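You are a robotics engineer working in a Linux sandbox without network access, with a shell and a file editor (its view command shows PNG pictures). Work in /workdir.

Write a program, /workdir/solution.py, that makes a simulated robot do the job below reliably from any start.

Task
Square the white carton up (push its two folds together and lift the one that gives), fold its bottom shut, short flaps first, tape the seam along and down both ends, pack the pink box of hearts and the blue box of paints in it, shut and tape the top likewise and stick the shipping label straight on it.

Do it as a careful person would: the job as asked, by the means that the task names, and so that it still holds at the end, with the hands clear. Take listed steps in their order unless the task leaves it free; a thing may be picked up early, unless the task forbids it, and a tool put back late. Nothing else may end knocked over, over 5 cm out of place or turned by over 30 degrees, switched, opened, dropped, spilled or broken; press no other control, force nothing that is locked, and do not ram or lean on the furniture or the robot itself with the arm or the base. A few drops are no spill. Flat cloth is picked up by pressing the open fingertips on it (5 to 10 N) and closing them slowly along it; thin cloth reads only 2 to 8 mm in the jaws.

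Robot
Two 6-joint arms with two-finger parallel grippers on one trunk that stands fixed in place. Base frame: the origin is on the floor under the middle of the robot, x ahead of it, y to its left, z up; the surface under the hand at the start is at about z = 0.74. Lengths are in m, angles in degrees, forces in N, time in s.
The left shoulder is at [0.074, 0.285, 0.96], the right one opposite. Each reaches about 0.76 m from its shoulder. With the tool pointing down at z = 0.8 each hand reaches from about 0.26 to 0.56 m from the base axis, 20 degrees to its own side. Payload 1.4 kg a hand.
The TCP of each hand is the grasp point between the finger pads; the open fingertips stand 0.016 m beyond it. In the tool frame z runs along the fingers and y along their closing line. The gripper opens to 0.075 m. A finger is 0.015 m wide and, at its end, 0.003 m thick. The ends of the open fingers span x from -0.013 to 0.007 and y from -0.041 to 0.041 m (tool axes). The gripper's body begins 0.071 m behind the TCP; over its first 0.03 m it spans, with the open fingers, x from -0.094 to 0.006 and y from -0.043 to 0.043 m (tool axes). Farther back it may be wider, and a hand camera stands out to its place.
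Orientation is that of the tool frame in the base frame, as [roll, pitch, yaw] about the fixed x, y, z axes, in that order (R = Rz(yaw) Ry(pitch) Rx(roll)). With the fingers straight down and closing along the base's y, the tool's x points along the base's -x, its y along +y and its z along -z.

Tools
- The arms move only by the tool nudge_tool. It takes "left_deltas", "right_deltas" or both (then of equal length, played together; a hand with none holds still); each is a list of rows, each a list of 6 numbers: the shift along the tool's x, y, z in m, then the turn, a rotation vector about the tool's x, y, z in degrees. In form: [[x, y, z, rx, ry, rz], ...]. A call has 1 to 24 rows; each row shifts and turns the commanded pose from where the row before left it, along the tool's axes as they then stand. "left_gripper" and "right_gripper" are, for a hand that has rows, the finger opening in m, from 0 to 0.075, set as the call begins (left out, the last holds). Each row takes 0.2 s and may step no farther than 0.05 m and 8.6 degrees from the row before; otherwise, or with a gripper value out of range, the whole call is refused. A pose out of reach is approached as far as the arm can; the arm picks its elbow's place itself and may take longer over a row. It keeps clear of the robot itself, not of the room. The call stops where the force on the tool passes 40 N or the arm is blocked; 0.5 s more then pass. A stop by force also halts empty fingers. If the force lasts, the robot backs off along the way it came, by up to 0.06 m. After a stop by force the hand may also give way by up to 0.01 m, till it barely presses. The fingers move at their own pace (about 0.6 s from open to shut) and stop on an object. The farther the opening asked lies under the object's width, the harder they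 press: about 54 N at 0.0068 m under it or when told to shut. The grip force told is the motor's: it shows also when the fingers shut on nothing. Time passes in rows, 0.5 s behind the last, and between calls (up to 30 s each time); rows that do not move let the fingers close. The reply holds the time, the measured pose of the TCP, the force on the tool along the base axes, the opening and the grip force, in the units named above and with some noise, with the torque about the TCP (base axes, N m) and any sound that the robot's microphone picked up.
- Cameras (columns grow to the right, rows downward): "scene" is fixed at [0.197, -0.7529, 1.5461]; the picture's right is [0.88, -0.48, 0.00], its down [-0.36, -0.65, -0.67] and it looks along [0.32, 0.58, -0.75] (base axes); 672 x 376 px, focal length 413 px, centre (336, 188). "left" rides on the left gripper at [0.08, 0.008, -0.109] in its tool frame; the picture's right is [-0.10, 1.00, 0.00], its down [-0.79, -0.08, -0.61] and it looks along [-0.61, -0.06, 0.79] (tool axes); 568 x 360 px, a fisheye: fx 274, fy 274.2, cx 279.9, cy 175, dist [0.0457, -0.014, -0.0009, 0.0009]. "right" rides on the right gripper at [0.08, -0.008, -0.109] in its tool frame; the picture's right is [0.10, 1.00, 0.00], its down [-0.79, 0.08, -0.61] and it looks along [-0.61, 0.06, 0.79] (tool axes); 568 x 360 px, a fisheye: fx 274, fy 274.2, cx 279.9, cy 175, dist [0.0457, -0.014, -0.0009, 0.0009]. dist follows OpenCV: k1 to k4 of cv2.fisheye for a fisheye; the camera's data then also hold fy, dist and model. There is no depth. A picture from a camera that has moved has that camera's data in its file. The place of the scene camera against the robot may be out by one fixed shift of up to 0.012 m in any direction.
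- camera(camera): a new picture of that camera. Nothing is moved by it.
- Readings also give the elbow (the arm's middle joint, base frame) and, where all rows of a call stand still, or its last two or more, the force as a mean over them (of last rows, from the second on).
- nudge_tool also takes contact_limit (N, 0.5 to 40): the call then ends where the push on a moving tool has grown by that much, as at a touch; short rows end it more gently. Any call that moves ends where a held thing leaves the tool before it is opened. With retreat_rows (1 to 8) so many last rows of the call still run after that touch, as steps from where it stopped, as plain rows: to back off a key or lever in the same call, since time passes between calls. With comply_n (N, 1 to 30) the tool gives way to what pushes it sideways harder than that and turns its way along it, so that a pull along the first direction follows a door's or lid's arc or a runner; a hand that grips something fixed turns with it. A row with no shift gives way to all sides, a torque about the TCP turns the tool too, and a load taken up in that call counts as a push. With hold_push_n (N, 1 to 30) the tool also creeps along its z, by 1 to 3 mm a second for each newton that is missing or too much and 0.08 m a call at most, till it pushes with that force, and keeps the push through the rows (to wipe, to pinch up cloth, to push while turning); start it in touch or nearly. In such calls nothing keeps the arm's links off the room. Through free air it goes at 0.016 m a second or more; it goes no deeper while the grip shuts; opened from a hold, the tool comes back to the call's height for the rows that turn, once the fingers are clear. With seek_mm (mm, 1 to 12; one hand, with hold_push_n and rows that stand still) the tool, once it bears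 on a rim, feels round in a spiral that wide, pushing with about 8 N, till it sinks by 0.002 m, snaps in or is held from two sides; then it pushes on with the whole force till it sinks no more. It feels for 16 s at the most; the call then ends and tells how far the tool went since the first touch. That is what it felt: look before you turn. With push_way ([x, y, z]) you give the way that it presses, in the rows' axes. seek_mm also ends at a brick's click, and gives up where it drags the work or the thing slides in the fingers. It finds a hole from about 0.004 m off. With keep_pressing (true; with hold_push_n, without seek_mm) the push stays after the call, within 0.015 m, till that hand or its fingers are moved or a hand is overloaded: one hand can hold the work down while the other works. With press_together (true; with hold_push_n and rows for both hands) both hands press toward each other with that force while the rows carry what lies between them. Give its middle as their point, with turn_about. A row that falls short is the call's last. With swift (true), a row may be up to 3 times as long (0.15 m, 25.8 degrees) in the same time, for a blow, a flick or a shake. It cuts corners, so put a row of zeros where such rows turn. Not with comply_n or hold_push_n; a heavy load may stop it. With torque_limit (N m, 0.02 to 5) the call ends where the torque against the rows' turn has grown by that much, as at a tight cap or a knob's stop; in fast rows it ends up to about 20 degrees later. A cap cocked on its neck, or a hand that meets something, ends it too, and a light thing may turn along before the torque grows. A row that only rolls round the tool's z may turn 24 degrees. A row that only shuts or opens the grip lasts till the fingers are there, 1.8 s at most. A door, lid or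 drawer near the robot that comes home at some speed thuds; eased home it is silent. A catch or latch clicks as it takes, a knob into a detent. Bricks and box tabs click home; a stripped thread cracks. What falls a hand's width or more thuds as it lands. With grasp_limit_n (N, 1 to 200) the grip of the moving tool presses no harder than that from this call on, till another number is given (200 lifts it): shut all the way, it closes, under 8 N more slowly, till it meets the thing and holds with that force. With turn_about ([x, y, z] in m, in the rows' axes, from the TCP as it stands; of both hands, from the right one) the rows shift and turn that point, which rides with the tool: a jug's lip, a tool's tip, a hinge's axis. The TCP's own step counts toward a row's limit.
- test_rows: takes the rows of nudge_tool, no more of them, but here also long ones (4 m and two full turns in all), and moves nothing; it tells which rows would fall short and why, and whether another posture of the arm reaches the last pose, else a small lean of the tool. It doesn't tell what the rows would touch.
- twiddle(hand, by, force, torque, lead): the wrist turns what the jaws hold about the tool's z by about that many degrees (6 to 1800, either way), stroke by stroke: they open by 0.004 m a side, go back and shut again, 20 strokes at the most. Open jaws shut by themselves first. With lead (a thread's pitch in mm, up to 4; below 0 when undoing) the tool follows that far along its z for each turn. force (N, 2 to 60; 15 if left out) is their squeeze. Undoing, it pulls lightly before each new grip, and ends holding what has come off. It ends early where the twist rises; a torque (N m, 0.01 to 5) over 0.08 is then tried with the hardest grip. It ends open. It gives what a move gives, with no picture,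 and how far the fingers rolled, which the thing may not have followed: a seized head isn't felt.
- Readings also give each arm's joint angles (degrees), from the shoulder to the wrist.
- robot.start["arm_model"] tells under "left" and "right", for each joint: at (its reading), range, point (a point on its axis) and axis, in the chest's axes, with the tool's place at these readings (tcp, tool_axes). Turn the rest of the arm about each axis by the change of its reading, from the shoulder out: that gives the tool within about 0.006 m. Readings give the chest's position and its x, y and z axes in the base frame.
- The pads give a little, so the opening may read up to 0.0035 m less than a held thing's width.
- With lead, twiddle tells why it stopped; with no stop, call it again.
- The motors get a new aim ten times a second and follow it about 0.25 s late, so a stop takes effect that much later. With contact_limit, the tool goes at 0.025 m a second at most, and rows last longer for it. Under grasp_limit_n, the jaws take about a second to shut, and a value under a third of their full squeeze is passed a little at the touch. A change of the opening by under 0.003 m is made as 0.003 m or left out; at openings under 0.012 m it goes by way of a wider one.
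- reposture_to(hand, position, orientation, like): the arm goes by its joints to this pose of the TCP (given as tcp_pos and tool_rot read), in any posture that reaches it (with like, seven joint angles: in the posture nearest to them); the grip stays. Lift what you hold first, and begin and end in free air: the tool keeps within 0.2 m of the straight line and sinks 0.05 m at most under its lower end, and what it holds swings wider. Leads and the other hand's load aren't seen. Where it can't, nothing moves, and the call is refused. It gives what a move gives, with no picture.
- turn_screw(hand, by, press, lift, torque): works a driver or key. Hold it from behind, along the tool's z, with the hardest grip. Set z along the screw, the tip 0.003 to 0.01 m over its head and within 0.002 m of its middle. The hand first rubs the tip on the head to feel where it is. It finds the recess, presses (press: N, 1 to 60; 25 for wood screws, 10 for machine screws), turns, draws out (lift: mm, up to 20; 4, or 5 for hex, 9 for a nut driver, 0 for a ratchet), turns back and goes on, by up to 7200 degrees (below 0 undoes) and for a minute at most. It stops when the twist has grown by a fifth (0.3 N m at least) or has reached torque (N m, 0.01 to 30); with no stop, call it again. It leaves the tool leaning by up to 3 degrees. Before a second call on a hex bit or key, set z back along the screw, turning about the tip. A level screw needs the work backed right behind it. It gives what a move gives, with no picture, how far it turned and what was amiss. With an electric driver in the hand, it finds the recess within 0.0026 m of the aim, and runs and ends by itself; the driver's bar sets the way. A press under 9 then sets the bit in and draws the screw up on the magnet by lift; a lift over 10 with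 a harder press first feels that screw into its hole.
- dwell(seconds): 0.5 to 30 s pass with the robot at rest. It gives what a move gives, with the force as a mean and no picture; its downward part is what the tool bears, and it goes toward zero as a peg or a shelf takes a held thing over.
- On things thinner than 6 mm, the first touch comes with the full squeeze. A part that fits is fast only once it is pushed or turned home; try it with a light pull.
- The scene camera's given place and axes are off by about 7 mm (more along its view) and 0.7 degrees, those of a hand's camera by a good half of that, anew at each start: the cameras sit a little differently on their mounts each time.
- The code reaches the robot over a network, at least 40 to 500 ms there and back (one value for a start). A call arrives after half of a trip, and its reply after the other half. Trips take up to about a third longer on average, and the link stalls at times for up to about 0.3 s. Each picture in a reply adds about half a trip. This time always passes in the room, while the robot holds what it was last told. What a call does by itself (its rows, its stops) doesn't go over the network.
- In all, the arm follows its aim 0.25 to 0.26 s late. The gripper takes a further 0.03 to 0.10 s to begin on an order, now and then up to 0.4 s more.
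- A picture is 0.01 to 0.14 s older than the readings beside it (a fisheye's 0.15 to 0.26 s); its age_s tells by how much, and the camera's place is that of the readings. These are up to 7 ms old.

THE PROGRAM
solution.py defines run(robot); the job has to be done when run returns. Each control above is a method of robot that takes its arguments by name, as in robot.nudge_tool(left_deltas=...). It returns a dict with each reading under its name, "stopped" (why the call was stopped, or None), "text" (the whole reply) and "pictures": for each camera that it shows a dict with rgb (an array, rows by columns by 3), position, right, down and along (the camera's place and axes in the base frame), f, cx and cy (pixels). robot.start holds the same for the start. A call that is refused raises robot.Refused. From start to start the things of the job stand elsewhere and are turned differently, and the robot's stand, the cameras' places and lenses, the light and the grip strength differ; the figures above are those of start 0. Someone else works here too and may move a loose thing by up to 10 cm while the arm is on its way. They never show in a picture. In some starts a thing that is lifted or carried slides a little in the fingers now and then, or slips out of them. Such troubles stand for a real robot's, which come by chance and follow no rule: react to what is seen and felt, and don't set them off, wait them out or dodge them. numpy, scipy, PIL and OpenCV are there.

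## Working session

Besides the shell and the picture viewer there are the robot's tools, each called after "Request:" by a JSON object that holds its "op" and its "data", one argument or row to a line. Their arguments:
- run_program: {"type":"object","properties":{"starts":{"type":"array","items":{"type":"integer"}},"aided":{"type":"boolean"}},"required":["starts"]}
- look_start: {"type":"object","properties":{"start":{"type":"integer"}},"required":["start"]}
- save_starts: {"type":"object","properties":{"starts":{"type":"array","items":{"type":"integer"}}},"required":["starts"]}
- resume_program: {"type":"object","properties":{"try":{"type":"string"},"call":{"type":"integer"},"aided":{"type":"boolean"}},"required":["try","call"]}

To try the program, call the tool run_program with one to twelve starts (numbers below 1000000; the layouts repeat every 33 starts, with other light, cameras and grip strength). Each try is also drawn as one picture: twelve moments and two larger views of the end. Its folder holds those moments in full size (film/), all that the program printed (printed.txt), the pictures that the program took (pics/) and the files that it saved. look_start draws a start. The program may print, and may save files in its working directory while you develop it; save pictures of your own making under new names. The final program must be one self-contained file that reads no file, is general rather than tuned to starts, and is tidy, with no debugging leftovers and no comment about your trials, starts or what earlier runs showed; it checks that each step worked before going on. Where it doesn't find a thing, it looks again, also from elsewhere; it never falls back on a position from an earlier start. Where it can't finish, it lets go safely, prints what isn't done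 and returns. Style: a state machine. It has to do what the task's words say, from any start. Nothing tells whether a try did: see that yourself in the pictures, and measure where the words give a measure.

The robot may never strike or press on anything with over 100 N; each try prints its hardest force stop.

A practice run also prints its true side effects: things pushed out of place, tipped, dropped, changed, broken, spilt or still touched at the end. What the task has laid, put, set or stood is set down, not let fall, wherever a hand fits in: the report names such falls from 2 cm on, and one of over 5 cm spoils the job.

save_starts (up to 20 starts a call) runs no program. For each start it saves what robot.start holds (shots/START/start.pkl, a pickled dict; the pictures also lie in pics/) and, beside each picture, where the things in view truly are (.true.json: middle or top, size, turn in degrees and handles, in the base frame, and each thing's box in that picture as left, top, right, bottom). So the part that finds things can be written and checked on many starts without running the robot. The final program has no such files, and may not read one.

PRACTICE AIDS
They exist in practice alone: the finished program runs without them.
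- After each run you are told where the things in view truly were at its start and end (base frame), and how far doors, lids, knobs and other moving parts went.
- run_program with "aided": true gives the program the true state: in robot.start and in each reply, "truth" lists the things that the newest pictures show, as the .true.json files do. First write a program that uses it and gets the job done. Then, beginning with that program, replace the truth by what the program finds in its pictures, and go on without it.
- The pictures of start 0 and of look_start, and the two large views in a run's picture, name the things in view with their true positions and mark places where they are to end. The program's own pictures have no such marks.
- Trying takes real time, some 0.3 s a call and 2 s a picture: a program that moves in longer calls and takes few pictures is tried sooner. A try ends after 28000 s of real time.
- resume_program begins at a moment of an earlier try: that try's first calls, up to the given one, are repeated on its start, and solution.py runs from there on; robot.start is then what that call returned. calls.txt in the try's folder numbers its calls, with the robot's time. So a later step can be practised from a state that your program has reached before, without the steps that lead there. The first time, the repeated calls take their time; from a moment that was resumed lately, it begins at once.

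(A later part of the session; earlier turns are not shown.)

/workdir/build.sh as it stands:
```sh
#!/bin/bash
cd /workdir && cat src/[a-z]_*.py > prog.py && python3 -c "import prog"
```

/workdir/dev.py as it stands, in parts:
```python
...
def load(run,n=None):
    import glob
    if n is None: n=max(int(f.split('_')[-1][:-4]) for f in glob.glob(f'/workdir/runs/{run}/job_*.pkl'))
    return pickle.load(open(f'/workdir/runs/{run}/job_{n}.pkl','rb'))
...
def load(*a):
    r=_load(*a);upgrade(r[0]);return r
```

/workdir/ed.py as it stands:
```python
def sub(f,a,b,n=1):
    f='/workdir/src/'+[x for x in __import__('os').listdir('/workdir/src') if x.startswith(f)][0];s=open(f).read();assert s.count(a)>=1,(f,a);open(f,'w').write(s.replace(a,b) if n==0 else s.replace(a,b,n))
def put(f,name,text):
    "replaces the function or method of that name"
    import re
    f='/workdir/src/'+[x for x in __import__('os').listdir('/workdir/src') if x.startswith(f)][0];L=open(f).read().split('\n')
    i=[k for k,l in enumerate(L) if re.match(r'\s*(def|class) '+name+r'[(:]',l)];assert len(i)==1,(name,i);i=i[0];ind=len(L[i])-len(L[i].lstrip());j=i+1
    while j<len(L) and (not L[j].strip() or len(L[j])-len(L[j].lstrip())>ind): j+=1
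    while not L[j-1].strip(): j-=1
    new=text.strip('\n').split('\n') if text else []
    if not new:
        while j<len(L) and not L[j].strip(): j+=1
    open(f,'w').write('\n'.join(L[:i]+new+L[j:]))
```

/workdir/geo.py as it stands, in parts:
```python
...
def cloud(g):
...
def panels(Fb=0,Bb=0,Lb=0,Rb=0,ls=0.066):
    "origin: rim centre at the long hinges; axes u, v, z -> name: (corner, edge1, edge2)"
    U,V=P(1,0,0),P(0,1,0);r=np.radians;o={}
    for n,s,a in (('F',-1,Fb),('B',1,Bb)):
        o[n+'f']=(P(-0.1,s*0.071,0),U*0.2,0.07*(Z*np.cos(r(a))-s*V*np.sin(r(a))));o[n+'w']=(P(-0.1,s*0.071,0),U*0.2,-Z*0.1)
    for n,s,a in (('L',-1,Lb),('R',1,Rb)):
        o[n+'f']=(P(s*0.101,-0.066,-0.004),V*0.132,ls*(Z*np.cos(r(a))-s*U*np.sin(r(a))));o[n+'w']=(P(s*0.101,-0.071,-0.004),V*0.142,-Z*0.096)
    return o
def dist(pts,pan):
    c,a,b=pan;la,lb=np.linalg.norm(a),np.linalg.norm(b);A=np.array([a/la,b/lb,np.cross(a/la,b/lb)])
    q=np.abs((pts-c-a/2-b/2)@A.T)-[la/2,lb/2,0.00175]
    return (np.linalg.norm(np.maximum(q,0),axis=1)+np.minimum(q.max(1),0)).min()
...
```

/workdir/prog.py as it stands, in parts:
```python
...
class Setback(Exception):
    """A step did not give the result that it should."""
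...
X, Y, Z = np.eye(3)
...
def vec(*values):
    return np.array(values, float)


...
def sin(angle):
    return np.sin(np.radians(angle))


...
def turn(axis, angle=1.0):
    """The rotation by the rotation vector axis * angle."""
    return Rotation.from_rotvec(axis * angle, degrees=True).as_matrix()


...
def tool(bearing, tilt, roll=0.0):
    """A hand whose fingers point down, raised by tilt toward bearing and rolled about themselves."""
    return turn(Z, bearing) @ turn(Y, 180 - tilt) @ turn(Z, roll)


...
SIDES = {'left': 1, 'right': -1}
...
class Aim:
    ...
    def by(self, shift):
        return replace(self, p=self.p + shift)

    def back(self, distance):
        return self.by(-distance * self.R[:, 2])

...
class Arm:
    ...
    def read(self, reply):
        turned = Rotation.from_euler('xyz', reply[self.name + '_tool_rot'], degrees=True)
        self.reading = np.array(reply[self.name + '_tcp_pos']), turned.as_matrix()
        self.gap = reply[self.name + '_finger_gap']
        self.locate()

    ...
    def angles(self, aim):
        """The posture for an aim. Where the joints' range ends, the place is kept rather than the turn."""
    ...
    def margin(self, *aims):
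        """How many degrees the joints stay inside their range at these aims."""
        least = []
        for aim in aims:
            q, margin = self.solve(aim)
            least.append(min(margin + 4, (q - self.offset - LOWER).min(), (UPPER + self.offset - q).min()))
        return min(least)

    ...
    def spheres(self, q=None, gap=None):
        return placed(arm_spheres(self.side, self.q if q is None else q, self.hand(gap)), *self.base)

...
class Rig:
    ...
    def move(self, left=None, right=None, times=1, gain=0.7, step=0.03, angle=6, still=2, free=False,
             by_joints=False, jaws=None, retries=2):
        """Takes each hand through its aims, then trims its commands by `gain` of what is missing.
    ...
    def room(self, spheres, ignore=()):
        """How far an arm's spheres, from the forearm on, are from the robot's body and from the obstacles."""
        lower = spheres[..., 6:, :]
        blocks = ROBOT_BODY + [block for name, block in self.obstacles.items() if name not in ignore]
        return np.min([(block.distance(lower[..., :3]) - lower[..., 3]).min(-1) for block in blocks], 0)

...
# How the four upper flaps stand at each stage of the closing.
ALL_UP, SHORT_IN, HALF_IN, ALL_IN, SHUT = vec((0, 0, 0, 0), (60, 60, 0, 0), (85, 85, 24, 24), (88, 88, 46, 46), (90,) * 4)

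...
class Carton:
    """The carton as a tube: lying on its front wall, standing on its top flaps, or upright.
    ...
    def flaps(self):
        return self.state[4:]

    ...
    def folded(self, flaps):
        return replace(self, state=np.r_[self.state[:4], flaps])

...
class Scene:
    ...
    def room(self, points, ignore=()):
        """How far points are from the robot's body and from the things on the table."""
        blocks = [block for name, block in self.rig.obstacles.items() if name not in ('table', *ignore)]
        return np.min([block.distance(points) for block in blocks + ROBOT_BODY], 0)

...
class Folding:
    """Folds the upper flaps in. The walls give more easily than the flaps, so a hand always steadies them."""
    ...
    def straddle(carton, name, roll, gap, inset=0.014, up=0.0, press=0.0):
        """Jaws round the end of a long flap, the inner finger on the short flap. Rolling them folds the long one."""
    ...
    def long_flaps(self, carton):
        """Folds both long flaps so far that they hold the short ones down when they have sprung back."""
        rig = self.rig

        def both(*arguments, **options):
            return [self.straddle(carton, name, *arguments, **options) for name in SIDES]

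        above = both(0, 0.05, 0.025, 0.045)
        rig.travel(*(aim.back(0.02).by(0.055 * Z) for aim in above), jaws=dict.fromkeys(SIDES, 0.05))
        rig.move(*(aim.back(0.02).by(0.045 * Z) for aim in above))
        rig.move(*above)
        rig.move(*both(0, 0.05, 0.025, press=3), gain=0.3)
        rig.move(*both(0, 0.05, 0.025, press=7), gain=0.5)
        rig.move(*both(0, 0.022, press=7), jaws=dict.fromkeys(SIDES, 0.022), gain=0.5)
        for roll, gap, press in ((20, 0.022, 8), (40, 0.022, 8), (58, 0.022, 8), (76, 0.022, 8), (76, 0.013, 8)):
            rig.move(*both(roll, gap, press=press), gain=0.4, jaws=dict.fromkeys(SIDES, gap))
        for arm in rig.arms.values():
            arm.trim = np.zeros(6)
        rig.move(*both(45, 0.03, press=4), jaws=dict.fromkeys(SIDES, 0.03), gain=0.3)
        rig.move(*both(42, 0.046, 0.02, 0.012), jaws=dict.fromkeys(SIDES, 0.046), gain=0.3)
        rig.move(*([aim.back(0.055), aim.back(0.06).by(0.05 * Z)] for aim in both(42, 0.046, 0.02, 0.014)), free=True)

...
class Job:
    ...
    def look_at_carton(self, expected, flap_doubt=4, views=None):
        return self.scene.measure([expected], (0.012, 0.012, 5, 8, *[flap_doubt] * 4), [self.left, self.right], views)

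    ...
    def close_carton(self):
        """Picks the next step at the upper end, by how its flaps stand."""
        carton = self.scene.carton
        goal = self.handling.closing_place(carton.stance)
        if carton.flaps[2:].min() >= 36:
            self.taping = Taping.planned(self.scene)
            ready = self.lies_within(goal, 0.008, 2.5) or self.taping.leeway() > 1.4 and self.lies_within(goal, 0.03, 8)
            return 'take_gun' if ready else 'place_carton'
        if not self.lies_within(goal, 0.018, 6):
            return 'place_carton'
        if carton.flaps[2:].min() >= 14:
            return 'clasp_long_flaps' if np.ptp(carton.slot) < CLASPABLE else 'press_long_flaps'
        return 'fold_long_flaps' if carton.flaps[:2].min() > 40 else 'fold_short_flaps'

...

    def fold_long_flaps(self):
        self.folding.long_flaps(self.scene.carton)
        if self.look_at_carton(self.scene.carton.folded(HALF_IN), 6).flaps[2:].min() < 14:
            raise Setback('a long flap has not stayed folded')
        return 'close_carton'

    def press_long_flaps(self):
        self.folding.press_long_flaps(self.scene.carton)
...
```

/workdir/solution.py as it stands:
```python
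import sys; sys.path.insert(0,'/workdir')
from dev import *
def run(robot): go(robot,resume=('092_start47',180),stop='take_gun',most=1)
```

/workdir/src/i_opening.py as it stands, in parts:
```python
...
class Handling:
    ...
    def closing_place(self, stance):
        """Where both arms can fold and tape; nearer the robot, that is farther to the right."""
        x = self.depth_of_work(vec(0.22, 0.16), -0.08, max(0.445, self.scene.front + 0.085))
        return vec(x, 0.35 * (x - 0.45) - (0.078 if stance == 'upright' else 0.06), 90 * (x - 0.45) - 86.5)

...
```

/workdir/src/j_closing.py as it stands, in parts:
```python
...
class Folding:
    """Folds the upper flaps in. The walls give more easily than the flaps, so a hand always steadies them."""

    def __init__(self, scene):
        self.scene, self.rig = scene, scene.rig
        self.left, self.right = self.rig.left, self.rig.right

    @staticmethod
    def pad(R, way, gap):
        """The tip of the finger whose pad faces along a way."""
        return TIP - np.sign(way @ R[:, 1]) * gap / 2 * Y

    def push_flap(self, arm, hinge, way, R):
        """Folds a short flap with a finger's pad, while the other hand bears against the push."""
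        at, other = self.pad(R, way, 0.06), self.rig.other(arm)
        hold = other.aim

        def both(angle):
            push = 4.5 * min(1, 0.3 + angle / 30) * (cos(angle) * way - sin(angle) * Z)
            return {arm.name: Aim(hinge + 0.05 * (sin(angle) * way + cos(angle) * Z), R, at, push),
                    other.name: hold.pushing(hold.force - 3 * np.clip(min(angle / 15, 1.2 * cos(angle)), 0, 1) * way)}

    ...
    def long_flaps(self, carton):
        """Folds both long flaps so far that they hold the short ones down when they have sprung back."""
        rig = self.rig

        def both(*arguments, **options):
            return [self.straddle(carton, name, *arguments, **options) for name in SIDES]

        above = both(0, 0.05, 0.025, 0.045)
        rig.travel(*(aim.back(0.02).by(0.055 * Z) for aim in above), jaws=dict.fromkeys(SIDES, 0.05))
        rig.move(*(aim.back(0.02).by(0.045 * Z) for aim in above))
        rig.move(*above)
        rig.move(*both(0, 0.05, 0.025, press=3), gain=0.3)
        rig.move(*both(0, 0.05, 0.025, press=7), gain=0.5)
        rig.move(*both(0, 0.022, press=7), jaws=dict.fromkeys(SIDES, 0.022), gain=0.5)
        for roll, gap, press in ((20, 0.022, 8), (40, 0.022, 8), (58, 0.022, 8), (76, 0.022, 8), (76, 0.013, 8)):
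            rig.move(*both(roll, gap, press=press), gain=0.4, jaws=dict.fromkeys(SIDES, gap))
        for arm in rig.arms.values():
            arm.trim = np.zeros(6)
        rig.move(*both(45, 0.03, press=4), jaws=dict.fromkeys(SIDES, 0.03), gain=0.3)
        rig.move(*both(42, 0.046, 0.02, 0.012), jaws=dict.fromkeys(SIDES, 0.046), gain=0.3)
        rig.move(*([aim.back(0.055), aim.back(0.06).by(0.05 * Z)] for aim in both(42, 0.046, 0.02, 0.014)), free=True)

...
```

```bash
cd /workdir && head -c 2500 geo.py; sed -n '/^def hand_spheres/,/^def /p' src/a_geometry.py; sed -n '/^def tool/,/^def /p' src/a_geometry.py
```

```text
from lib import *
def cloud(g):
    o={}
    for s in (1,-1):
        pts=[]
        for z in np.linspace(0.016,-0.062,27):
            th=np.interp(-z,[-0.016,0.014,0.052,0.062],[0.003,0.007,0.019,0.019]);x0=np.interp(-z,[-0.016,0.052,0.062],[-0.008,-0.008-0.068*0.754,-0.094])
            for x in np.linspace(0.007,x0,max(4,int((0.007-x0)/0.003))):
                for y in (0,th/2,th): pts.append((x,s*(g/2+y),z))
        o['f%+d'%s]=np.array(pts)
    o['body']=np.array([(x,y,z) for x in np.linspace(-0.094,0.006,30) for y in np.linspace(-0.043,0.043,25) for z in (-0.071,-0.086,-0.101)])
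    o['wrist']=np.array([(-0.044+0.032*np.cos(a),0.032*np.sin(a),z) for a in np.linspace(0,6.28,40) for z in np.linspace(-0.1,-0.2,25)])
    o['cam']=np.array([(0.087+x,y,-0.118+z) for x in (-.014,0,.014) for y in (-.02,0,.02) for z in (-.014,0,.014)]+[(x,0,-0.12) for x in np.linspace(0,0.08,20)])
    return o
def panels(Fb=0,Bb=0,Lb=0,Rb=0,ls=0.066):
    "origin: rim centre at the long hinges; axes u, v, z -> name: (corner, edge1, edge2)"
    U,V=P(1,0,0),P(0,1,0);r=np.radians;o={}
    for n,s,a in (('F',-1,Fb),('B',1,Bb)):
        o[n+'f']=(P(-0.1,s*0.071,0),U*0.2,0.07*(Z*np.cos(r(a))-s*V*np.sin(r(a))));o[n+'w']=(P(-0.1,s*0.071,0),U*0.2,-Z*0.1)
    for n,s,a in (('L',-1,Lb),('R',1,Rb)):
        o[n+'f']=(P(s*0.101,-0.066,-0.004),V*0.132,ls*(Z*np.cos(r(a))-s*U*np.sin(r(a))));o[n+'w']=(P(s*0.101,-0.071,-0.004),V*0.142,-Z*0.096)
    return o
def dist(pts,pan):
    c,a,b=pan;la,lb=np.linalg.norm(a),np.linalg.norm(b);A=np.array([a/la,b/lb,np.cross(a/la,b/lb)])
    q=np.abs((pts-c-a/2-b/2)@A.T)-[la/2,lb/2,0.00175]
    return (np.linalg.norm(np.maximum(q,0),axis=1)+np.minimum(q.max(1),0)).min()
def clear(pose,g,lim=0.012,**ang):
    "pose in the carton frame"
    C={k:p@pose[1].T+pose[0] for k,p in cloud(g).items()}
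    return ' '.join(f'{k}-{n}={d*1000:.0f}' for k,p in C.items() for n,pan in panels(**ang).items() if (d:=dist(p,pan))<lim)
def hand_spheres(gap):
    parts = [beads((-0.044, 0, -0.11), (-0.044, 0, -0.17), 0.036, 3),
             beads((-0.004, -0.036, -0.074), (-0.004, 0.036, -0.074), 0.015, 4),
             beads((0.01, 0, -0.125), (0.07, 0, -0.12), 0.008, 4), [(0.087, 0, -0.118, 0.024)]]
    for sign in (1, -1):
        y = sign * gap / 2
        parts += [beads((0, y + sign * 0.002, 0.010), (0, y + sign * 0.005, -0.026), 0.008, 5),
                  beads((-0.001, y + sign * 0.008, -0.041), (-0.001, y + sign * 0.012, -0.057), 0.013, 2),
                  beads((-0.012, y + sign * 0.003, -0.002), (-0.065, y + sign * 0.008, -0.06), 0.008, 7),
                  beads((-0.016, y + sign * 0.007, -0.03), (-0.03, y + sign * 0.01, -0.056), 0.013, 3),
                  beads((-0.016, sign * 0.026, -0.09), (-0.076, sign * 0.026, -0.086), 0.021, 3)]
    return np.vstack(parts)


def arm_spheres(side, q, hand):
def tool(bearing, tilt, roll=0.0):
    """A hand whose fingers point down, raised by tilt toward bearing and rolled about themselves."""
    return turn(Z, bearing) @ turn(Y, 180 - tilt) @ turn(Z, roll)


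@dataclass
class Block:
    """An upright box: its middle, its size and the bearing of its first side."""
    middle: np.ndarray
    size: np.ndarray
    bearing: float = 0.0

    def distance(self, points):
        local = np.abs((points - self.middle) @ turn(Z, self.bearing)) - self.size / 2
        return norm(np.maximum(local, 0)) + np.minimum(local.max(-1), 0)

    def corners(self):
        signs = np.array(list(product((-0.5, 0.5), repeat=3)))
        return self.middle + (signs * self.size) @ turn(Z, self.bearing).T


def bounding(points, bearing):
```

```bash
cd /workdir && cat > t34.py <<'EOF'
from prog import *
import geo
def pose(roll,gap,inset,tilt=68,ins=0.035,yaw=0):
    level=tool(yaw,tilt);R=level@turn(Z,roll)
    at=vec(0.007,-np.sign(Y@level[:,1])*gap/2,0.016-ins/sin(tilt))
    return vec(-0.1,0.071-inset,0)-R@at,R
def ev(roll,gap,inset,**k):
    p,R=pose(roll,gap,inset,**k);C={n:c@R.T+p for n,c in geo.cloud(gap).items()}
    inner,outer=sorted(('f+1','f-1'),key=lambda n:C[n][:,1].mean()+C[n][:,2].mean())
    near=np.abs(C[inner][:,0]+0.1015)<0.003;lift=-0.002-C[inner][near][:,2].min()
    C={n:c+lift*Z for n,c in C.items()}
    def ang(c):
        d,h=0.071-c[:,1],c[:,2];r=np.hypot(d,h);m=(np.abs(c[:,0])<0.1)&(r<0.07)
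        return np.degrees(np.arctan2(d,h))[m],r[m]
    a,r=ang(C[outer]);a=a+np.degrees(0.00175/r);k=np.argmax(a);b,r2=ang(C[inner]);b=b-np.degrees(0.00175/r2)
    pan=geo.panels(Fb=a[k],Bb=a[k])['Ff'];cl=min(geo.dist(c,pan) for c in C.values())
    return f"{a[k]:3.0f}@{r[k]*1e3:2.0f}<{b.min() if len(b) else 99:3.0f} c{cl*1e3:2.0f}"
for gap in (0.022,0.03,0.04):
    print('gap',gap,'insets 8 14 20 26 32 38 44 50')
    for roll in (20,40,58,76,90):
        print(roll,' | '.join(ev(roll,gap,i/1e3) for i in (8,14,20,26,32,38,44,50)))
EOF
python3 t34.py
```

```text
gap 0.022 insets 8 14 20 26 32 38 44 50
20   8@70< 23 c66 |  13@67< 28 c57 | 244@ 1< 33 c97 | 185@ 2< 38 c91 | 129@10< 44 c60 | 115@15< 49 c39 | 108@24< 54 c28 | 104@30< 60 c20
40  25@68< 40 c31 |  33@15< 44 c24 |  70@ 4< 48 c18 |  83@10< 52 c21 |  86@15< 56 c18 |  87@21< 60 c14 |  88@27< 65 c10 |  88@33< 70 c 5
58  39@68< 47 c21 |  47@22< 57 c19 |  56@27< 60 c13 |  64@17< 63 c 6 |  71@22< 66 c-1 |  75@28< 69 c-1 |  78@34< 72 c-2 |  80@39< 74 c-1
76  53@70< 43 c22 |  60@28< 60 c18 |  65@33< 68 c11 |  69@39< 73 c 5 |  71@44< 75 c 1 |  74@50< 77 c-1 |  75@55< 78 c-1 |  77@61< 79 c-2
90  64@64< 41 c17 |  68@32< 59 c12 |  72@37< 67 c 9 |  74@43< 72 c 9 |  76@49< 75 c 6 |  78@55< 78 c 4 |  79@61< 79 c 2 |  80@66< 81 c 1
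gap 0.03 insets 8 14 20 26 32 38 44 50
20   1@69< 23 c77 |   6@69< 28 c66 |  11@70< 33 c57 |  36@ 3< 38 c35 | 300@ 0< 44 c89 | 121@ 7< 49 c46 | 107@16< 54 c28 | 103@22< 60 c19
40  18@68< 40 c36 |  23@70< 44 c28 |  27@69< 48 c23 |  39@22< 52 c17 |  58@12< 56 c 6 |  69@17< 60 c 4 |  74@22< 65 c 3 |  78@28< 70 c-0
58  33@68< 47 c21 |  37@69< 57 c20 |  41@69< 60 c18 |  49@32< 63 c14 |  55@37< 66 c 6 |  60@41< 69 c-0 |  65@32< 72 c-2 |  69@37< 74 c-1
76  47@68< 43 c25 |  50@69< 60 c23 |  53@68< 68 c20 |  58@40< 73 c14 |  62@45< 75 c 9 |  65@51< 77 c 4 |  68@56< 78 c 1 |  70@62< 79 c-1
90  58@68< 41 c18 |  60@68< 59 c13 |  62@68< 67 c10 |  65@46< 72 c 8 |  68@51< 75 c 7 |  70@57< 78 c 7 |  72@63< 79 c 6 |  74@68< 81 c 4
gap 0.04 insets 8 14 20 26 32 38 44 50
20  -7@70< 23 c91 |  -2@69< 28 c80 |   3@69< 33 c69 |   8@69< 38 c59 |  12@67< 44 c49 | 330@ 0< 49 c83 | 105@ 6< 54 c26 |  98@12< 60 c15
40  10@69< 40 c44 |  15@70< 44 c34 |  19@69< 48 c26 |  24@67< 52 c20 |  28@27< 56 c16 |  38@30< 60 c13 |  50@19< 65 c 3 |  59@24< 70 c-2
58  25@70< 47 c23 |  29@70< 57 c21 |  33@70< 60 c19 |  37@67< 63 c17 |  41@68< 66 c16 |  47@42< 69 c 9 |  52@47< 72 c 3 |  56@51< 74 c-0
76  40@70< 43 c27 |  43@68< 60 c26 |  46@70< 68 c25 |  49@69< 73 c21 |  52@68< 75 c16 |  55@53< 77 c11 |  59@58< 78 c 7 |  61@63< 79 c 3
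90  51@69< 41 c20 |  53@69< 59 c17 |  55@68< 67 c13 |  58@68< 72 c11 |  60@68< 75 c10 |  62@69< 78 c 9 |  64@66< 79 c 8 |  65@68< 81 c 6
```

```bash
cd /workdir && sed -n '/def turning_place/,/def tumble/p' src/i_opening.py | head -40; cat > t35.py <<'EOF'
from dev import *
job,st,T=load('092_start47',180)
rig=job.rig;h=job.handling
for front in (0.17,0.27,0.36):
  job.scene.front=front
  for stance in ('bottom up','upright'):
    g=h.closing_place(stance);c=Carton(stance,np.r_[g,90,0,0,0,0])
    o=[]
    for roll,gap,inset in ((0,.022,.014),(40,.028,.02),(58,.03,.026),(76,.03,.032),(88,.026,.032)):
        A={n:Folding.straddle(c,n,roll,gap,inset,press=7) for n in SIDES}
        q={n:rig.arms[n].angles(A[n]) for n in SIDES}
        o.append('%d: m%.0f/%.0f r%.0f/%.0f'%(roll,*[rig.arms[n].margin(A[n]) for n in SIDES],*[1e3*rig.room(rig.arms[n].spheres(q[n]),['carton','sheet','pink box','blue box']) for n in SIDES]))
    print(front,stance,g.round(3),' | '.join(o),q['left'].round(),q['right'].round())
EOF
python3 t35.py
```

```text
    def turning_place(self):
        return vec(self.depth_of_work(vec(0.22, 0.26), 0, max(0.43, self.scene.front + 0.11)), 0, -90)

    def packing_place(self):
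        return vec(max(0.38, self.scene.front + 0.065), 0.02, -90)

    def presses(self, arm, points):
        """Fingertips on the sheet at these points, as upright as the arm's reach allows, or None."""
        for lean in (5, 11, 17, 22):
            aims = [Aim(point, arm.leaning(point, lean)) for point in points]
            room = self.rig.room(arm.spheres(np.array([arm.solve(aim)[0] for aim in aims]), 0), self.rig.obstacles).min()
            if arm.margin(*aims, aims[0].by(0.03 * Z)) > 8 and room > 0.027 and \
                    min(point[0] for point in points) > self.scene.front + 0.02:
                return aims
        return None

    def stroke(self, start, end):
        """Ways for the hands that take the sheet from one place to another; one hand cannot turn it."""
        places = np.linspace(start, end, 4)

        def way(arm, offset):
            return self.presses(arm, [at_height(place, TABLE + 0.009) + turn(Z, place[2] - start[2]) @ offset
                                      for place in places])

        across = 0.09 * heading(90 - (end[2] - start[2]) / 2)
        ways = {name: way(arm, arm.side * across) for name, arm in self.rig.arms.items()}
        if all(ways.values()):
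            return ways
        for lead, (name, arm) in product((0, 0.04, 0.08), self.rig.arms.items()) if end[2] == start[2] else ():
            aims = way(arm, lead * unit((end - start) * LEVEL))
            if aims:
                return {name: aims}
        return None

    def next_stroke(self, goal):
        start = self.scene.places['sheet']
        points = outline(SHEET)

        def cost(end):
            way = np.array([posed(points, place) for place in np.linspace(start, end, 7)])
0.17 bottom up [  0.445  -0.062 -86.95 ] 0: m27/21 r108/103 | 40: m34/21 r106/132 | 58: m32/21 r121/147 | 76: m18/21 r144/144 | 88: m8/21 r154/141 [  24.   25.  125.  -28.   45. -111.] [ 1. 39. 91. 55. 22. -6.]
0.17 upright [  0.445  -0.08  -86.95 ] 0: m29/21 r39/46 | 40: m36/21 r70/70 | 58: m35/21 r86/78 | 76: m20/21 r97/75 | 88: m10/21 r93/72 [  27.   39.  125.  -43.   47. -109.] [ -1.  48.  92.  50.  22. -13.]
0.27 bottom up [  0.445  -0.062 -86.95 ] 0: m27/21 r108/103 | 40: m34/21 r106/132 | 58: m32/21 r121/147 | 76: m18/21 r144/144 | 88: m8/21 r154/141 [  24.   25.  125.  -28.   45. -111.] [ 1. 39. 91. 55. 22. -6.]
0.27 upright [  0.445  -0.08  -86.95 ] 0: m29/21 r39/46 | 40: m36/21 r70/70 | 58: m35/21 r86/78 | 76: m20/21 r97/75 | 88: m10/21 r93/72 [  27.   39.  125.  -43.   47. -109.] [ -1.  48.  92.  50.  22. -13.]
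0.36 bottom up [  0.445  -0.062 -86.95 ] 0: m27/21 r108/103 | 40: m34/21 r106/132 | 58: m32/21 r121/147 | 76: m18/21 r144/144 | 88: m8/21 r154/141 [  24.   25.  125.  -28.   45. -111.] [ 1. 39. 91. 55. 22. -6.]
0.36 upright [  0.445  -0.08  -86.95 ] 0: m29/21 r39/46 | 40: m36/21 r70/70 | 58: m35/21 r86/78 | 76: m20/21 r97/75 | 88: m10/21 r93/72 [  27.   39.  125.  -43.   47. -109.] [ -1.  48.  92.  50.  22. -13.]
```

```bash
cd /workdir && cat > e3.py <<'EOF'
from ed import *
s=open('src/j_closing.py').read()
a=s.index("        for roll, gap, press in ((20, 0.022, 8)");b=s.index("    @staticmethod\n    def behind_flap")
s=s[:a]+"""        for roll, gap, inset in ((20, 0.022, 0.015), (40, 0.028, 0.022), (58, 0.03, 0.027), (74, 0.03, 0.033), (86, 0.026, 0.034)):
            rig.move(*both(roll, gap, inset, press=8), gain=0.4, jaws=dict.fromkeys(SIDES, gap))
        for arm in rig.arms.values():
            arm.trim = np.zeros(6)
        rig.move(*both(60, 0.046, 0.03, 0.008), jaws=dict.fromkeys(SIDES, 0.046), gain=0.3)
        rig.move(*([aim.back(0.055), aim.back(0.06).by(0.05 * Z)] for aim in both(52, 0.046, 0.028, 0.008)), free=True)

"""+s[b:]
open('src/j_closing.py','w').write(s)
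sub('z',"self.look_at_carton(self.scene.carton.folded(HALF_IN), 6).flaps[2:].min() < 14","self.look_at_carton(self.scene.carton.folded((HALF_IN + ALL_IN) / 2), 10).flaps[2:].min() < 14")
EOF
python3 e3.py && ./build.sh && ./rs 092_start47 180 "stop='take_gun',most=1"
```

```text
(no output)
```

Request:
{"op": "resume_program", "data": {
  "try": "092_start47",
  "call": 180,
  "aided": true
}}

```text
start 47: the program ran to its end; ended at 397 s after 46 calls; force stops 0; side effects: none; picture: runs/095_start47/film.png
truly, at the start (base frame, m): white carton middle [0.435, -0.037, 0.742], turned -33.0 degrees; pink box of hearts middle [0.532, 0.217, 0.76], turned -95.0 degrees; white carton inside top [0.41, -0.074, 0.813], turned -33.0 degrees; blue box of paints middle [0.376, 0.25, 0.757], turned -27.0 degrees; shipping label middle [0.684, 0.168, 0.815], turned -67.0 degrees; white carton left bottom flap middle [0.365, -0.09, 0.748], turned to 0.0 degrees (shut 90.0, open 0.0); white carton left top flap middle [0.454, 0.049, 0.748], turned to 0.0 degrees (shut 90.0, open 0.0); white carton left wall middle [0.409, -0.02, 0.748], turned to 2.0 degrees (shut 90.0, open 0.0); white carton front bottom flap middle [0.388, -0.109, 0.742], turned to 0.0 degrees (shut 90.0, open 0.0); white carton front top flap middle [0.481, 0.036, 0.742], turned to 0.0 degrees (shut 90.0, open 0.0); white carton back bottom flap middle [0.505, -0.185, 0.751], turned to 0.0 degrees (shut 90.0, open 0.0); white carton back wall middle [0.552, -0.112, 0.751], turned to 178.0 degrees (shut 90.0, open 0.0); white carton right bottom flap middle [0.533, -0.198, 0.744], turned to -0.0 degrees (shut 90.0, open 0.0); white carton back top flap middle [0.599, -0.04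, 0.751], turned to 0.0 degrees (shut 90.0, open 0.0); label feeder middle [0.715, 0.181, 0.777], turned -67.0 degrees
truly, at the end (base frame, m): white carton middle [0.371, -0.065, 0.861], turned -89.0 degrees; pink box of hearts middle [0.454, 0.352, 0.76], turned -144.0 degrees; white carton inside top [0.443, -0.063, 0.906], turned -89.0 degrees; blue box of paints middle [0.354, 0.336, 0.757], turned -162.0 degrees; shipping label middle [0.684, 0.168, 0.815], turned -67.0 degrees; white carton front bottom flap middle [0.398, -0.064, 0.936], turned to 47.3 degrees (shut 90.0, open 0.0); white carton back bottom flap middle [0.489, -0.063, 0.937], turned to 46.5 degrees (shut 90.0, open 0.0); white carton left bottom flap middle [0.442, 0.003, 0.91], turned to 86.6 degrees (shut 90.0, open 0.0); white carton right bottom flap middle [0.445, -0.13, 0.91], turned to 86.5 degrees (shut 90.0, open 0.0); white carton back wall middle [0.515, -0.062, 0.861], turned to 90.2 degrees (shut 90.0, open 0.0); white carton left wall middle [0.441, 0.039, 0.861], turned to 89.8 degrees (shut 90.0, open 0.0); white carton right wall middle [0.445, -0.165, 0.861], turned to 89.8 degrees (shut 90.0, open 0.0); white carton front top flap middle [0.372, -0.065, 0.775], turned to 0.9 degrees (shut 90.0, open 0.0); white carton back top flap middle [0.515, -0.062, 0.775], turned to 0.6 degrees (shut 90.0, open 0.0); white carton right top flap middle [0.445, -0.165, 0.779], turned to 0.0 degrees (shut 90.0, open 0.0); red tape gun middle [0.563, -0.381, 0.769], turned 20.0 degrees
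truly, parts that move: white carton left bottom flap turns from 90 (shut) to 0 (open) degrees: 0 at the start, 0 to 112.5 on the way, 86.6 at the end; white carton left top flap turns from 90 (shut) to 0 (open) degrees: 0 at the start, 0 to 0 on the way, 0 at the end; white carton left wall turns from 90 (shut) to 0 (open) degrees: 2 at the start, 2 to 90.1 on the way, 89.8 at the end; white carton front bottom flap turns from 90 (shut) to 0 (open) degrees: 0 at the start, -0.7 to 90.3 on the way, 47.3 at the end; white carton front top flap turns from 90 (shut) to 0 (open) degrees: 0 at the start, -0.6 to 1.2 on the way, 0.9 at the end; white carton back bottom flap turns from 90 (shut) to 0 (open) degrees: 0 at the start, -1.5 to 90.3 on the way, 46.5 at the end; white carton back wall turns from 90 (shut) to 0 (open) degrees: 178 at the start, 89.9 to 178 on the way, 90.2 at the end; white carton right bottom flap turns from 90 (shut) to 0 (open) degrees: -0 at the start, -0 to 109.3 on the way, 86.5 at the end
```

```bash
cd /workdir && ./lg 186 260 095_start47 | grep -v "fit " | cut -c1-200 | head -24
```

```text
#186 long_flaps:2187 l e[1 1 -1] 1d F[0 1 -5] R6 g50 L47/4 r e[-3 1 -1] 1d F[1 2 -10] R13 g49 BW=93 Lb=112 Rb=109 |366 -74 861 y-88 t90
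#187 long_flaps:2188 l e[2 -1 -1] 1d F[0 0 -7] R10 g24 L47/4 r e[1 1 -1] 0d F[0 1 -8] R9 g22 BW=90 Fb=6 Lb=112 Rb=109 Bt=2 |368 -74 861 y-90 t90
#188 long_flaps:2190 l e[3 -1 0] 2d F[-1 1 -7] R10 g23 L57/5 r e[-1 0 -1] 1d F[1 2 -10] R10 g22 BW=90 Bb=14 Fb=10 Lb=109 Rb=109 |366 -74 861 y-90 t90
#189 long_flaps:2190 l e[5 1 2] 2d F[-2 0 -7] R10 g27 L64/7 r e[2 2 -1] 2d F[0 0 -9] R11 g28 BW=93 Bb=28 Fb=22 Lb=104 Rb=106 |368 -73 861 y-86 t90
#190 long_flaps:2190 l e[5 9 3] 2d F[0 -3 -9] R10 g30 L69/8 r e[-2 3 -1] 1d F[1 -1 -8] R13 g29 BW=93 Bb=32 Fb=34 Lb=102 Rb=103 |365 -77 861 y-80 t90
#191 long_flaps:2190 l e[6 8 4] 2d F[-3 -2 -7] R9 g30 L73/9 r e[-5 3 0] 2d F[2 -1 -8] R10 g28 BW=93 Bb=46 Fb=49 Lb=100 Rb=100 |364 -79 861 y-79 t90
#192 long_flaps:2190 l e[5 5 4] 2d F[-4 -1 -6] R9 g25 L80/8 r e[-5 4 1] 2d F[3 -3 -7] R11 g26 L42/7 BW=93 Bb=60 Fb=58 Lb=99 Rb=99 |365 -79 861 y-79 t90
#193 long_flaps:2193 l e[2 0 2] 1d F[-1 1 0] R2 g46 r e[-2 1 0] 2d F[0 0 -2] R3 g46 BW=93 Bb=27 Fb=25 Lb=88 Rb=88 |365 -82 861 y-78 t90
#194 long_flaps:2194 l e[1 -2 2] 0d F[-1 1 1] R2 g46 r e[1 1 0] 4d F[0 0 0] R2 g46 BW=92 Bb=27 Fb=25 Lb=88 Rb=88 |365 -81 861 y-78 t90
== #197 330s close_carton
== #197 330s place_carton
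#198 tumble:2066 l e[-1 1 -3] 1d F[0 0 1] R3 g0 BW=92 Bb=27 Fb=25 Lb=88 Rb=88 |365 -81 861 y-78 t90
#199 tumble:2066 r e[-1 -1 1] 0d F[0 1 -1] R4 g0 BW=92 Bb=27 Fb=25 Lb=88 Rb=88 |365 -81 861 y-78 t90
#200 tumble:2067 l e[0 1 -2] 1d F[0 0 1] R3 g0 r e[0 -3 2] 0d F[0 1 -1] R5 g0 BW=92 Bb=27 Fb=25 Lb=88 Rb=88 |365 -81 861 y-78 t90
#201 tumble:2067 l e[-1 -1 0] 0d F[0 0 2] R2 g0 r e[0 0 0] 0d F[0 1 0] R2 g0 BW=92 Bb=27 Fb=25 Lb=88 Rb=88 |365 -81 861 y-78 t90
#202 tumble:2069 l e[-1 1 0] 0d F[1 -3 1] R5 g0 r e[-4 1 -7] 1d F[0 4 0] R8 g0 BW=92 Bb=27 Fb=25 Lb=88 Rb=88 |367 -81 861 y-78 t90
#203 tumble:2069 l e[0 0 1] 0d F[2 -7 1] R8 g0 r e[0 0 -5] 1d F[-2 8 1] R6 g0 BW=92 Bb=27 Fb=25 Lb=88 Rb=88 |370 -83 862 y-77 t90
#204 tumble:2074 l e[0 0 0] 1d F[1 -6 1] R7 g0 r e[-2 0 -6] 0d F[-2 8 1] R7 g0 BW=92 Bb=27 Fb=25 Lb=88 Rb=88 |368 -83 877 y-78 t91
#205 tumble:2076 l e[1 -1 2] 1d F[0 -6 1] R6 g0 r e[-3 0 -8] 1d F[1 8 1] R8 g0 BW=90 Bb=27 Fb=25 Lb=83 Rb=84 |375 -67 880 y-87 t93
#206 tumble:2078 l e[0 0 1] 0d F[1 -7 1] R7 g0 r e[-1 0 -1] 1d F[2 9 1] R5 g0 BW=90 Bb=27 Fb=25 Lb=83 Rb=84 |375 -68 881 y-86 t94
#207 tumble:2078 l e[3 -1 7] 2d F[0 -7 1] R9 g0 r e[-4 0 -1] 0d F[1 8 0] R9 g0 BW=90 Bb=26 Fb=25 Lb=83 Rb=84 Bt=2 |376 -66 861 y-88 t90
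#208 tumble:2079 l e[-2 -1 -5] 1d F[0 1 1] R3 g0 r e[-1 0 1] 0d F[0 0 0] R3 g0 BW=90 Bb=26 Fb=25 Lb=83 Rb=83 Bt=2 |375 -65 861 y-88 t90
#209 tumble:2080 l e[-2 -1 -2] 0d F[0 1 0] R2 g0 r e[-1 -1 -4] 0d F[0 0 0] R3 g0 BW=90 Bb=26 Fb=25 Lb=83 Rb=83 Bt=2 |375 -65 861 y-88 t90
#210 hover:2145 r e[0 -2 -3] 0d F[-1 0 1] R4 g60 BW=90 Bb=26 Fb=25 Lb=83 Rb=83 Bt=2 |375 -65 861 y-88 t90
```

```bash
cd /workdir && cat > e3.py <<'EOF'
from ed import *
s=open('src/j_closing.py').read()
a=s.index("        for roll, gap, inset in ((20,");b=s.index("    @staticmethod\n    def behind_flap")
s=s[:a]+"""        for roll, gap, inset in ((20, 0.022, 0.014), (40, 0.028, 0.017), (58, 0.032, 0.018), (74, 0.032, 0.02),
                                 (86, 0.028, 0.026), (86, 0.026, 0.044)):
            rig.move(*both(roll, gap, inset, press=8), gain=0.4, jaws=dict.fromkeys(SIDES, gap))
        for arm in rig.arms.values():
            arm.trim = np.zeros(6)
        rig.move(*both(64, 0.046, 0.038, 0.008), jaws=dict.fromkeys(SIDES, 0.046), gain=0.3)
        rig.move(*([aim.back(0.055), aim.back(0.06).by(0.05 * Z)] for aim in both(56, 0.046, 0.034, 0.008)), free=True)

"""+s[b:]
open('src/j_closing.py','w').write(s)
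EOF
python3 e3.py && ./build.sh && ./rs 092_start47 180 "stop='close_carton',most=1"
```

```text
(no output)
```

Request:
{"op": "resume_program", "data": {
  "try": "092_start47",
  "call": 180,
  "aided": true
}}

```text
start 47: the program ran to its end; ended at 332 s after 18 calls; force stops 0; side effects: none; picture: runs/096_start47/film.png
truly, at the start (base frame, m): white carton middle [0.435, -0.037, 0.742], turned -33.0 degrees; pink box of hearts middle [0.532, 0.217, 0.76], turned -95.0 degrees; white carton inside top [0.41, -0.074, 0.813], turned -33.0 degrees; blue box of paints middle [0.376, 0.25, 0.757], turned -27.0 degrees; shipping label middle [0.684, 0.168, 0.815], turned -67.0 degrees; white carton left bottom flap middle [0.365, -0.09, 0.748], turned to 0.0 degrees (shut 90.0, open 0.0); white carton left top flap middle [0.454, 0.049, 0.748], turned to 0.0 degrees (shut 90.0, open 0.0); white carton left wall middle [0.409, -0.02, 0.748], turned to 2.0 degrees (shut 90.0, open 0.0); white carton front bottom flap middle [0.388, -0.109, 0.742], turned to 0.0 degrees (shut 90.0, open 0.0); white carton front top flap middle [0.481, 0.036, 0.742], turned to 0.0 degrees (shut 90.0, open 0.0); white carton back bottom flap middle [0.505, -0.185, 0.751], turned to 0.0 degrees (shut 90.0, open 0.0); white carton back wall middle [0.552, -0.112, 0.751], turned to 178.0 degrees (shut 90.0, open 0.0); white carton right bottom flap middle [0.533, -0.198, 0.744], turned to -0.0 degrees (shut 90.0, open 0.0); white carton back top flap middle [0.599, -0.04, 0.751], turned to 0.0 degrees (shut 90.0, open 0.0); label feeder middle [0.715, 0.181, 0.777], turned -67.0 degrees
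truly, at the end (base frame, m): white carton middle [0.372, -0.085, 0.861], turned -78.0 degrees; blue box of paints middle [0.354, 0.336, 0.757], turned -162.0 degrees; shipping label middle [0.684, 0.168, 0.815], turned -67.0 degrees; white carton left bottom flap middle [0.429, -0.005, 0.912], turned to 83.7 degrees (shut 90.0, open 0.0); white carton back bottom flap middle [0.496, -0.059, 0.943], turned to 29.8 degrees (shut 90.0, open 0.0); white carton right bottom flap middle [0.457, -0.135, 0.912], turned to 84.4 degrees (shut 90.0, open 0.0); white carton front bottom flap middle [0.388, -0.081, 0.944], turned to 26.3 degrees (shut 90.0, open 0.0); white carton left wall middle [0.421, 0.03, 0.861], turned to 89.7 degrees (shut 90.0, open 0.0); white carton right wall middle [0.464, -0.169, 0.861], turned to 89.7 degrees (shut 90.0, open 0.0); white carton back wall middle [0.513, -0.055, 0.861], turned to 90.3 degrees (shut 90.0, open 0.0); white carton left top flap middle [0.421, 0.03, 0.779], turned to 0.0 degrees (shut 90.0, open 0.0); white carton right top flap middle [0.464, -0.169, 0.779], turned to 0.0 degrees (shut 90.0, open 0.0); white carton back top flap middle [0.512, -0.055, 0.775], turned to 1.1 degrees (shut 90.0, open 0.0); white carton front top flap middle [0.373, -0.084, 0.775], turned to 0.8 degrees (shut 90.0, open 0.0); red tape gun middle [0.563, -0.381, 0.769], turned 20.0 degrees; label feeder middle [0.715, 0.181, 0.777], turned -67.0 degrees
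truly, parts that move: white carton left bottom flap turns from 90 (shut) to 0 (open) degrees: 0 at the start, 0 to 112.5 on the way, 83.7 at the end; white carton left top flap turns from 90 (shut) to 0 (open) degrees: 0 at the start, 0 to 0 on the way, 0 at the end; white carton left wall turns from 90 (shut) to 0 (open) degrees: 2 at the start, 2 to 90.3 on the way, 89.7 at the end; white carton front bottom flap turns from 90 (shut) to 0 (open) degrees: 0 at the start, -0.7 to 54.9 on the way, 26.3 at the end; white carton front top flap turns from 90 (shut) to 0 (open) degrees: 0 at the start, -2 to 1.2 on the way, 0.8 at the end; white carton back bottom flap turns from 90 (shut) to 0 (open) degrees: 0 at the start, -1.5 to 66.5 on the way, 29.8 at the end; white carton back wall turns from 90 (shut) to 0 (open) degrees: 178 at the start, 89.7 to 178 on the way, 90.3 at the end; white carton right bottom flap turns from 90 (shut) to 0 (open) degrees: -0 at the start, -0 to 109.4 on the way, 84.4 at the end
```

```bash
cd /workdir && ./lg 187 260 096_start47 | cut -c1-200 | head -24
```

```text
#187 long_flaps:2188 l e[2 -2 0] 1d F[-1 1 -6] R7 g24 r e[1 0 -1] 0d F[0 1 -8] R8 g22 BW=90 Fb=6 Lb=112 Rb=109 Bt=2 |368 -75 861 y-90 t90
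#188 long_flaps:2191 l e[2 -1 0] 2d F[-1 1 -7] R10 g23 L55/6 r e[0 1 -1] 1d F[0 1 -10] R10 g22 BW=90 Bb=14 Fb=10 Lb=108 Rb=109 |367 -75 861 y-90 t90
#189 long_flaps:2191 l e[0 0 2] 1d F[0 0 -8] R10 g28 L62/6 r e[3 2 -1] 2d F[0 0 -9] R10 g28 BW=92 Bb=27 Fb=21 Lb=104 Rb=105 |367 -74 861 y-87 t90
#190 long_flaps:2191 l e[2 2 3] 1d F[1 -2 -9] R10 g31 L67/7 r e[1 2 -1] 2d F[0 -1 -8] R12 g32 BW=93 Bb=33 Fb=30 Lb=102 Rb=103 |366 -76 861 y-84 t90
#191 long_flaps:2191 l e[1 4 4] 1d F[1 -2 -9] R9 g31 L69/8 r e[0 2 0] 1d F[0 -2 -8] R11 g31 BW=93 Bb=44 Fb=42 Lb=100 Rb=100 |366 -79 861 y-81 t90
#192 long_flaps:2191 l e[5 2 4] 2d F[-4 2 -6] R9 g26 L71/8 r e[-3 2 0] 3d F[1 -3 -5] R12 g27 BW=93 Bb=58 Fb=53 Lb=100 Rb=101 |367 -79 861 y-81 t90
#193 long_flaps:2191 l e[8 8 5] 2d F[-4 -1 -7] R8 g24 L74/9 r e[-6 1 1] 2d F[3 -3 -5] R13 g27 BW=93 Bb=66 Fb=55 Lb=100 Rb=102 Bt=6 Ft=-2 |375 -81 861 y-78 t90
#194 long_flaps:2194 l e[3 0 3] 1d F[-1 1 1] R2 g46 r e[0 2 0] 2d F[0 0 -2] R3 g46 BW=93 Bb=33 Fb=27 Lb=88 Rb=88 |373 -84 861 y-78 t90
#195 long_flaps:2195 l e[0 -2 1] 0d F[-1 1 1] R2 g46 r e[1 1 3] 4d F[0 0 0] R2 g46 BW=90 Bb=30 Fb=26 Lb=84 Rb=84 |372 -85 861 y-78 t90
   fit card slr s0.82 [445,-69,-79,89,86,86,31,18] +- [0.4,0.6,0.3,0.4]
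== #198 331s close_carton
```

```bash
cd /workdir && cat > e3.py <<'EOF'
from ed import *
put('z','fold_long_flaps','''
    def fold_long_flaps(self):
        expected = self.folding.long_flaps(self.scene.carton)
        if self.look_at_carton(expected, 8).flaps[2:].min() < 14:
            raise Setback('a long flap has not stayed folded')
        return 'close_carton'
''')
sub('j',"""for aim in both(56, 0.046, 0.034, 0.008)), free=True)
""","""for aim in both(56, 0.046, 0.034, 0.008)), free=True)
        return replace(carton, state=np.r_[carton.state[:4] + vec(0, 0, 7, 0), HALF_IN])
""")
sub('j','''        """Folds both long flaps so far that they hold the short ones down when they have sprung back."""''','''        """Folds both long flaps so far that they hold the short ones down when they have sprung back.

        That twists the carton on the table a little; gives how it is to be expected.
        """''')
sub('f','(85, 85, 24, 24)','(85, 85, 28, 28)')
EOF
python3 e3.py && ./build.sh && ./rs 092_start43 426 "stop='take_gun',most=1"; grep "==" runs/092_start43/log.txt | tail -22 | tr '\n' ' '
```

```text
== #386 898s close_carton == #386 898s place_carton == #404 953s close_carton == #404 953s fold_short_flaps == #426 996s close_carton == #426 996s fold_long_flaps == #443 1037s recover == #451 1060s close_carton == #451 1060s place_carton == #469 1111s close_carton == #469 1111s fold_long_flaps == #486 1152s close_carton == #486 1152s press_long_flaps == #496 1170s close_carton == #496 1170s take_gun == #514 1214s tape == #568 1354s check_tape == #576 1374s peel_label == #627 1519s recover == #635 1539s peel_label == #655 1597s recover == #662 1614s peel_label 
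```

Request:
{"op": "resume_program", "data": {
  "try": "092_start43",
  "call": 426,
  "aided": true
}}

```text
start 43: the program ran to its end; ended at 1119 s after 48 calls; force stops 0; side effects: none; picture: runs/097_start43/film.png
truly, at the start (base frame, m): pink box of hearts middle [0.481, 0.165, 0.76], turned 110.0 degrees; white carton inside top [0.44, -0.052, 0.813], turned -108.0 degrees; blue box of paints middle [0.437, 0.323, 0.757], turned -134.0 degrees; shipping label middle [0.705, 0.195, 0.815], turned -57.0 degrees; white carton back bottom flap middle [0.358, -0.173, 0.751], turned to 0.0 degrees (shut 90.0, open 0.0); white carton right bottom flap middle [0.353, -0.202, 0.744], turned to -0.0 degrees (shut 90.0, open 0.0); white carton front bottom flap middle [0.401, -0.039, 0.742], turned to 0.0 degrees (shut 90.0, open 0.0); white carton left bottom flap middle [0.413, -0.012, 0.748], turned to 0.0 degrees (shut 90.0, open 0.0); white carton back wall middle [0.44, -0.199, 0.751], turned to 178.0 degrees (shut 90.0, open 0.0); white carton right wall middle [0.431, -0.228, 0.744], turned to 2.0 degrees (shut 90.0, open 0.0); white carton left wall middle [0.492, -0.037, 0.748], turned to 2.0 degrees (shut 90.0, open 0.0); white carton back top flap middle [0.523, -0.225, 0.751], turned to 0.0 degrees (shut 90.0, open 0.0); white carton right top flap middle [0.51, -0.253, 0.744], turned to -0.0 degrees (shut 90.0, open 0.0); white carton front top flap middle [0.565, -0.092, 0.742], turned to 0.0 degrees (shut 90.0, open 0.0); white carton left top flap middle [0.571, -0.062, 0.748], turned to 0.0 degrees (shut 90.0, open 0.0); label feeder middle [0.733, 0.213, 0.777], turned -57.0 degrees
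truly, at the end (base frame, m): white carton middle [0.526, -0.081, 0.792], turned -87.0 degrees; blue box of paints middle [0.453, -0.083, 0.805], turned -177.0 degrees; shipping label middle [0.705, 0.195, 0.815], turned -57.0 degrees; white carton back top flap middle [0.408, -0.086, 0.867], turned to 47.7 degrees (shut 90.0, open 0.0); white carton front top flap middle [0.499, -0.082, 0.867], turned to 47.6 degrees (shut 90.0, open 0.0); white carton left top flap middle [0.451, -0.018, 0.841], turned to 86.5 degrees (shut 90.0, open 0.0); white carton right top flap middle [0.457, -0.15, 0.841], turned to 86.6 degrees (shut 90.0, open 0.0); white carton back wall middle [0.382, -0.087, 0.792], turned to 90.2 degrees (shut 90.0, open 0.0); white carton left wall middle [0.449, 0.018, 0.792], turned to 89.8 degrees (shut 90.0, open 0.0); white carton right wall middle [0.458, -0.186, 0.792], turned to 89.8 degrees (shut 90.0, open 0.0); white carton left bottom flap middle [0.451, -0.018, 0.745], turned to 89.7 degrees (shut 90.0, open 0.0); white carton right bottom flap middle [0.457, -0.15, 0.745], turned to 89.7 degrees (shut 90.0, open 0.0); carton leaflet middle [0.815, -0.12, 0.873], turned -94.0 degrees; label feeder middle [0.733, 0.213, 0.777], turned -57.0 degrees
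truly, parts that move: white carton back bottom flap turns from 90 (shut) to 0 (open) degrees: 0 at the start, -0.7 to 90.3 on the way, 90 at the end; white carton right bottom flap turns from 90 (shut) to 0 (open) degrees: -0 at the start, -0.6 to 123.5 on the way, 89.7 at the end; white carton front bottom flap turns from 90 (shut) to 0 (open) degrees: 0 at the start, 0 to 90.3 on the way, 90 at the end; white carton left bottom flap turns from 90 (shut) to 0 (open) degrees: 0 at the start, 0 to 122.7 on the way, 89.7 at the end; white carton back wall turns from 90 (shut) to 0 (open) degrees: 178 at the start, 45 to 178 on the way, 90.2 at the end; white carton right wall turns from 90 (shut) to 0 (open) degrees: 2 at the start, 2 to 135 on the way, 89.8 at the end; white carton left wall turns from 90 (shut) to 0 (open) degrees: 2 at the start, 2 to 135 on the way, 89.8 at the end; white carton back top flap turns from 90 (shut) to 0 (open) degrees: 0 at the start, -1.1 to 90.3 on the way, 47.7 at the end
```

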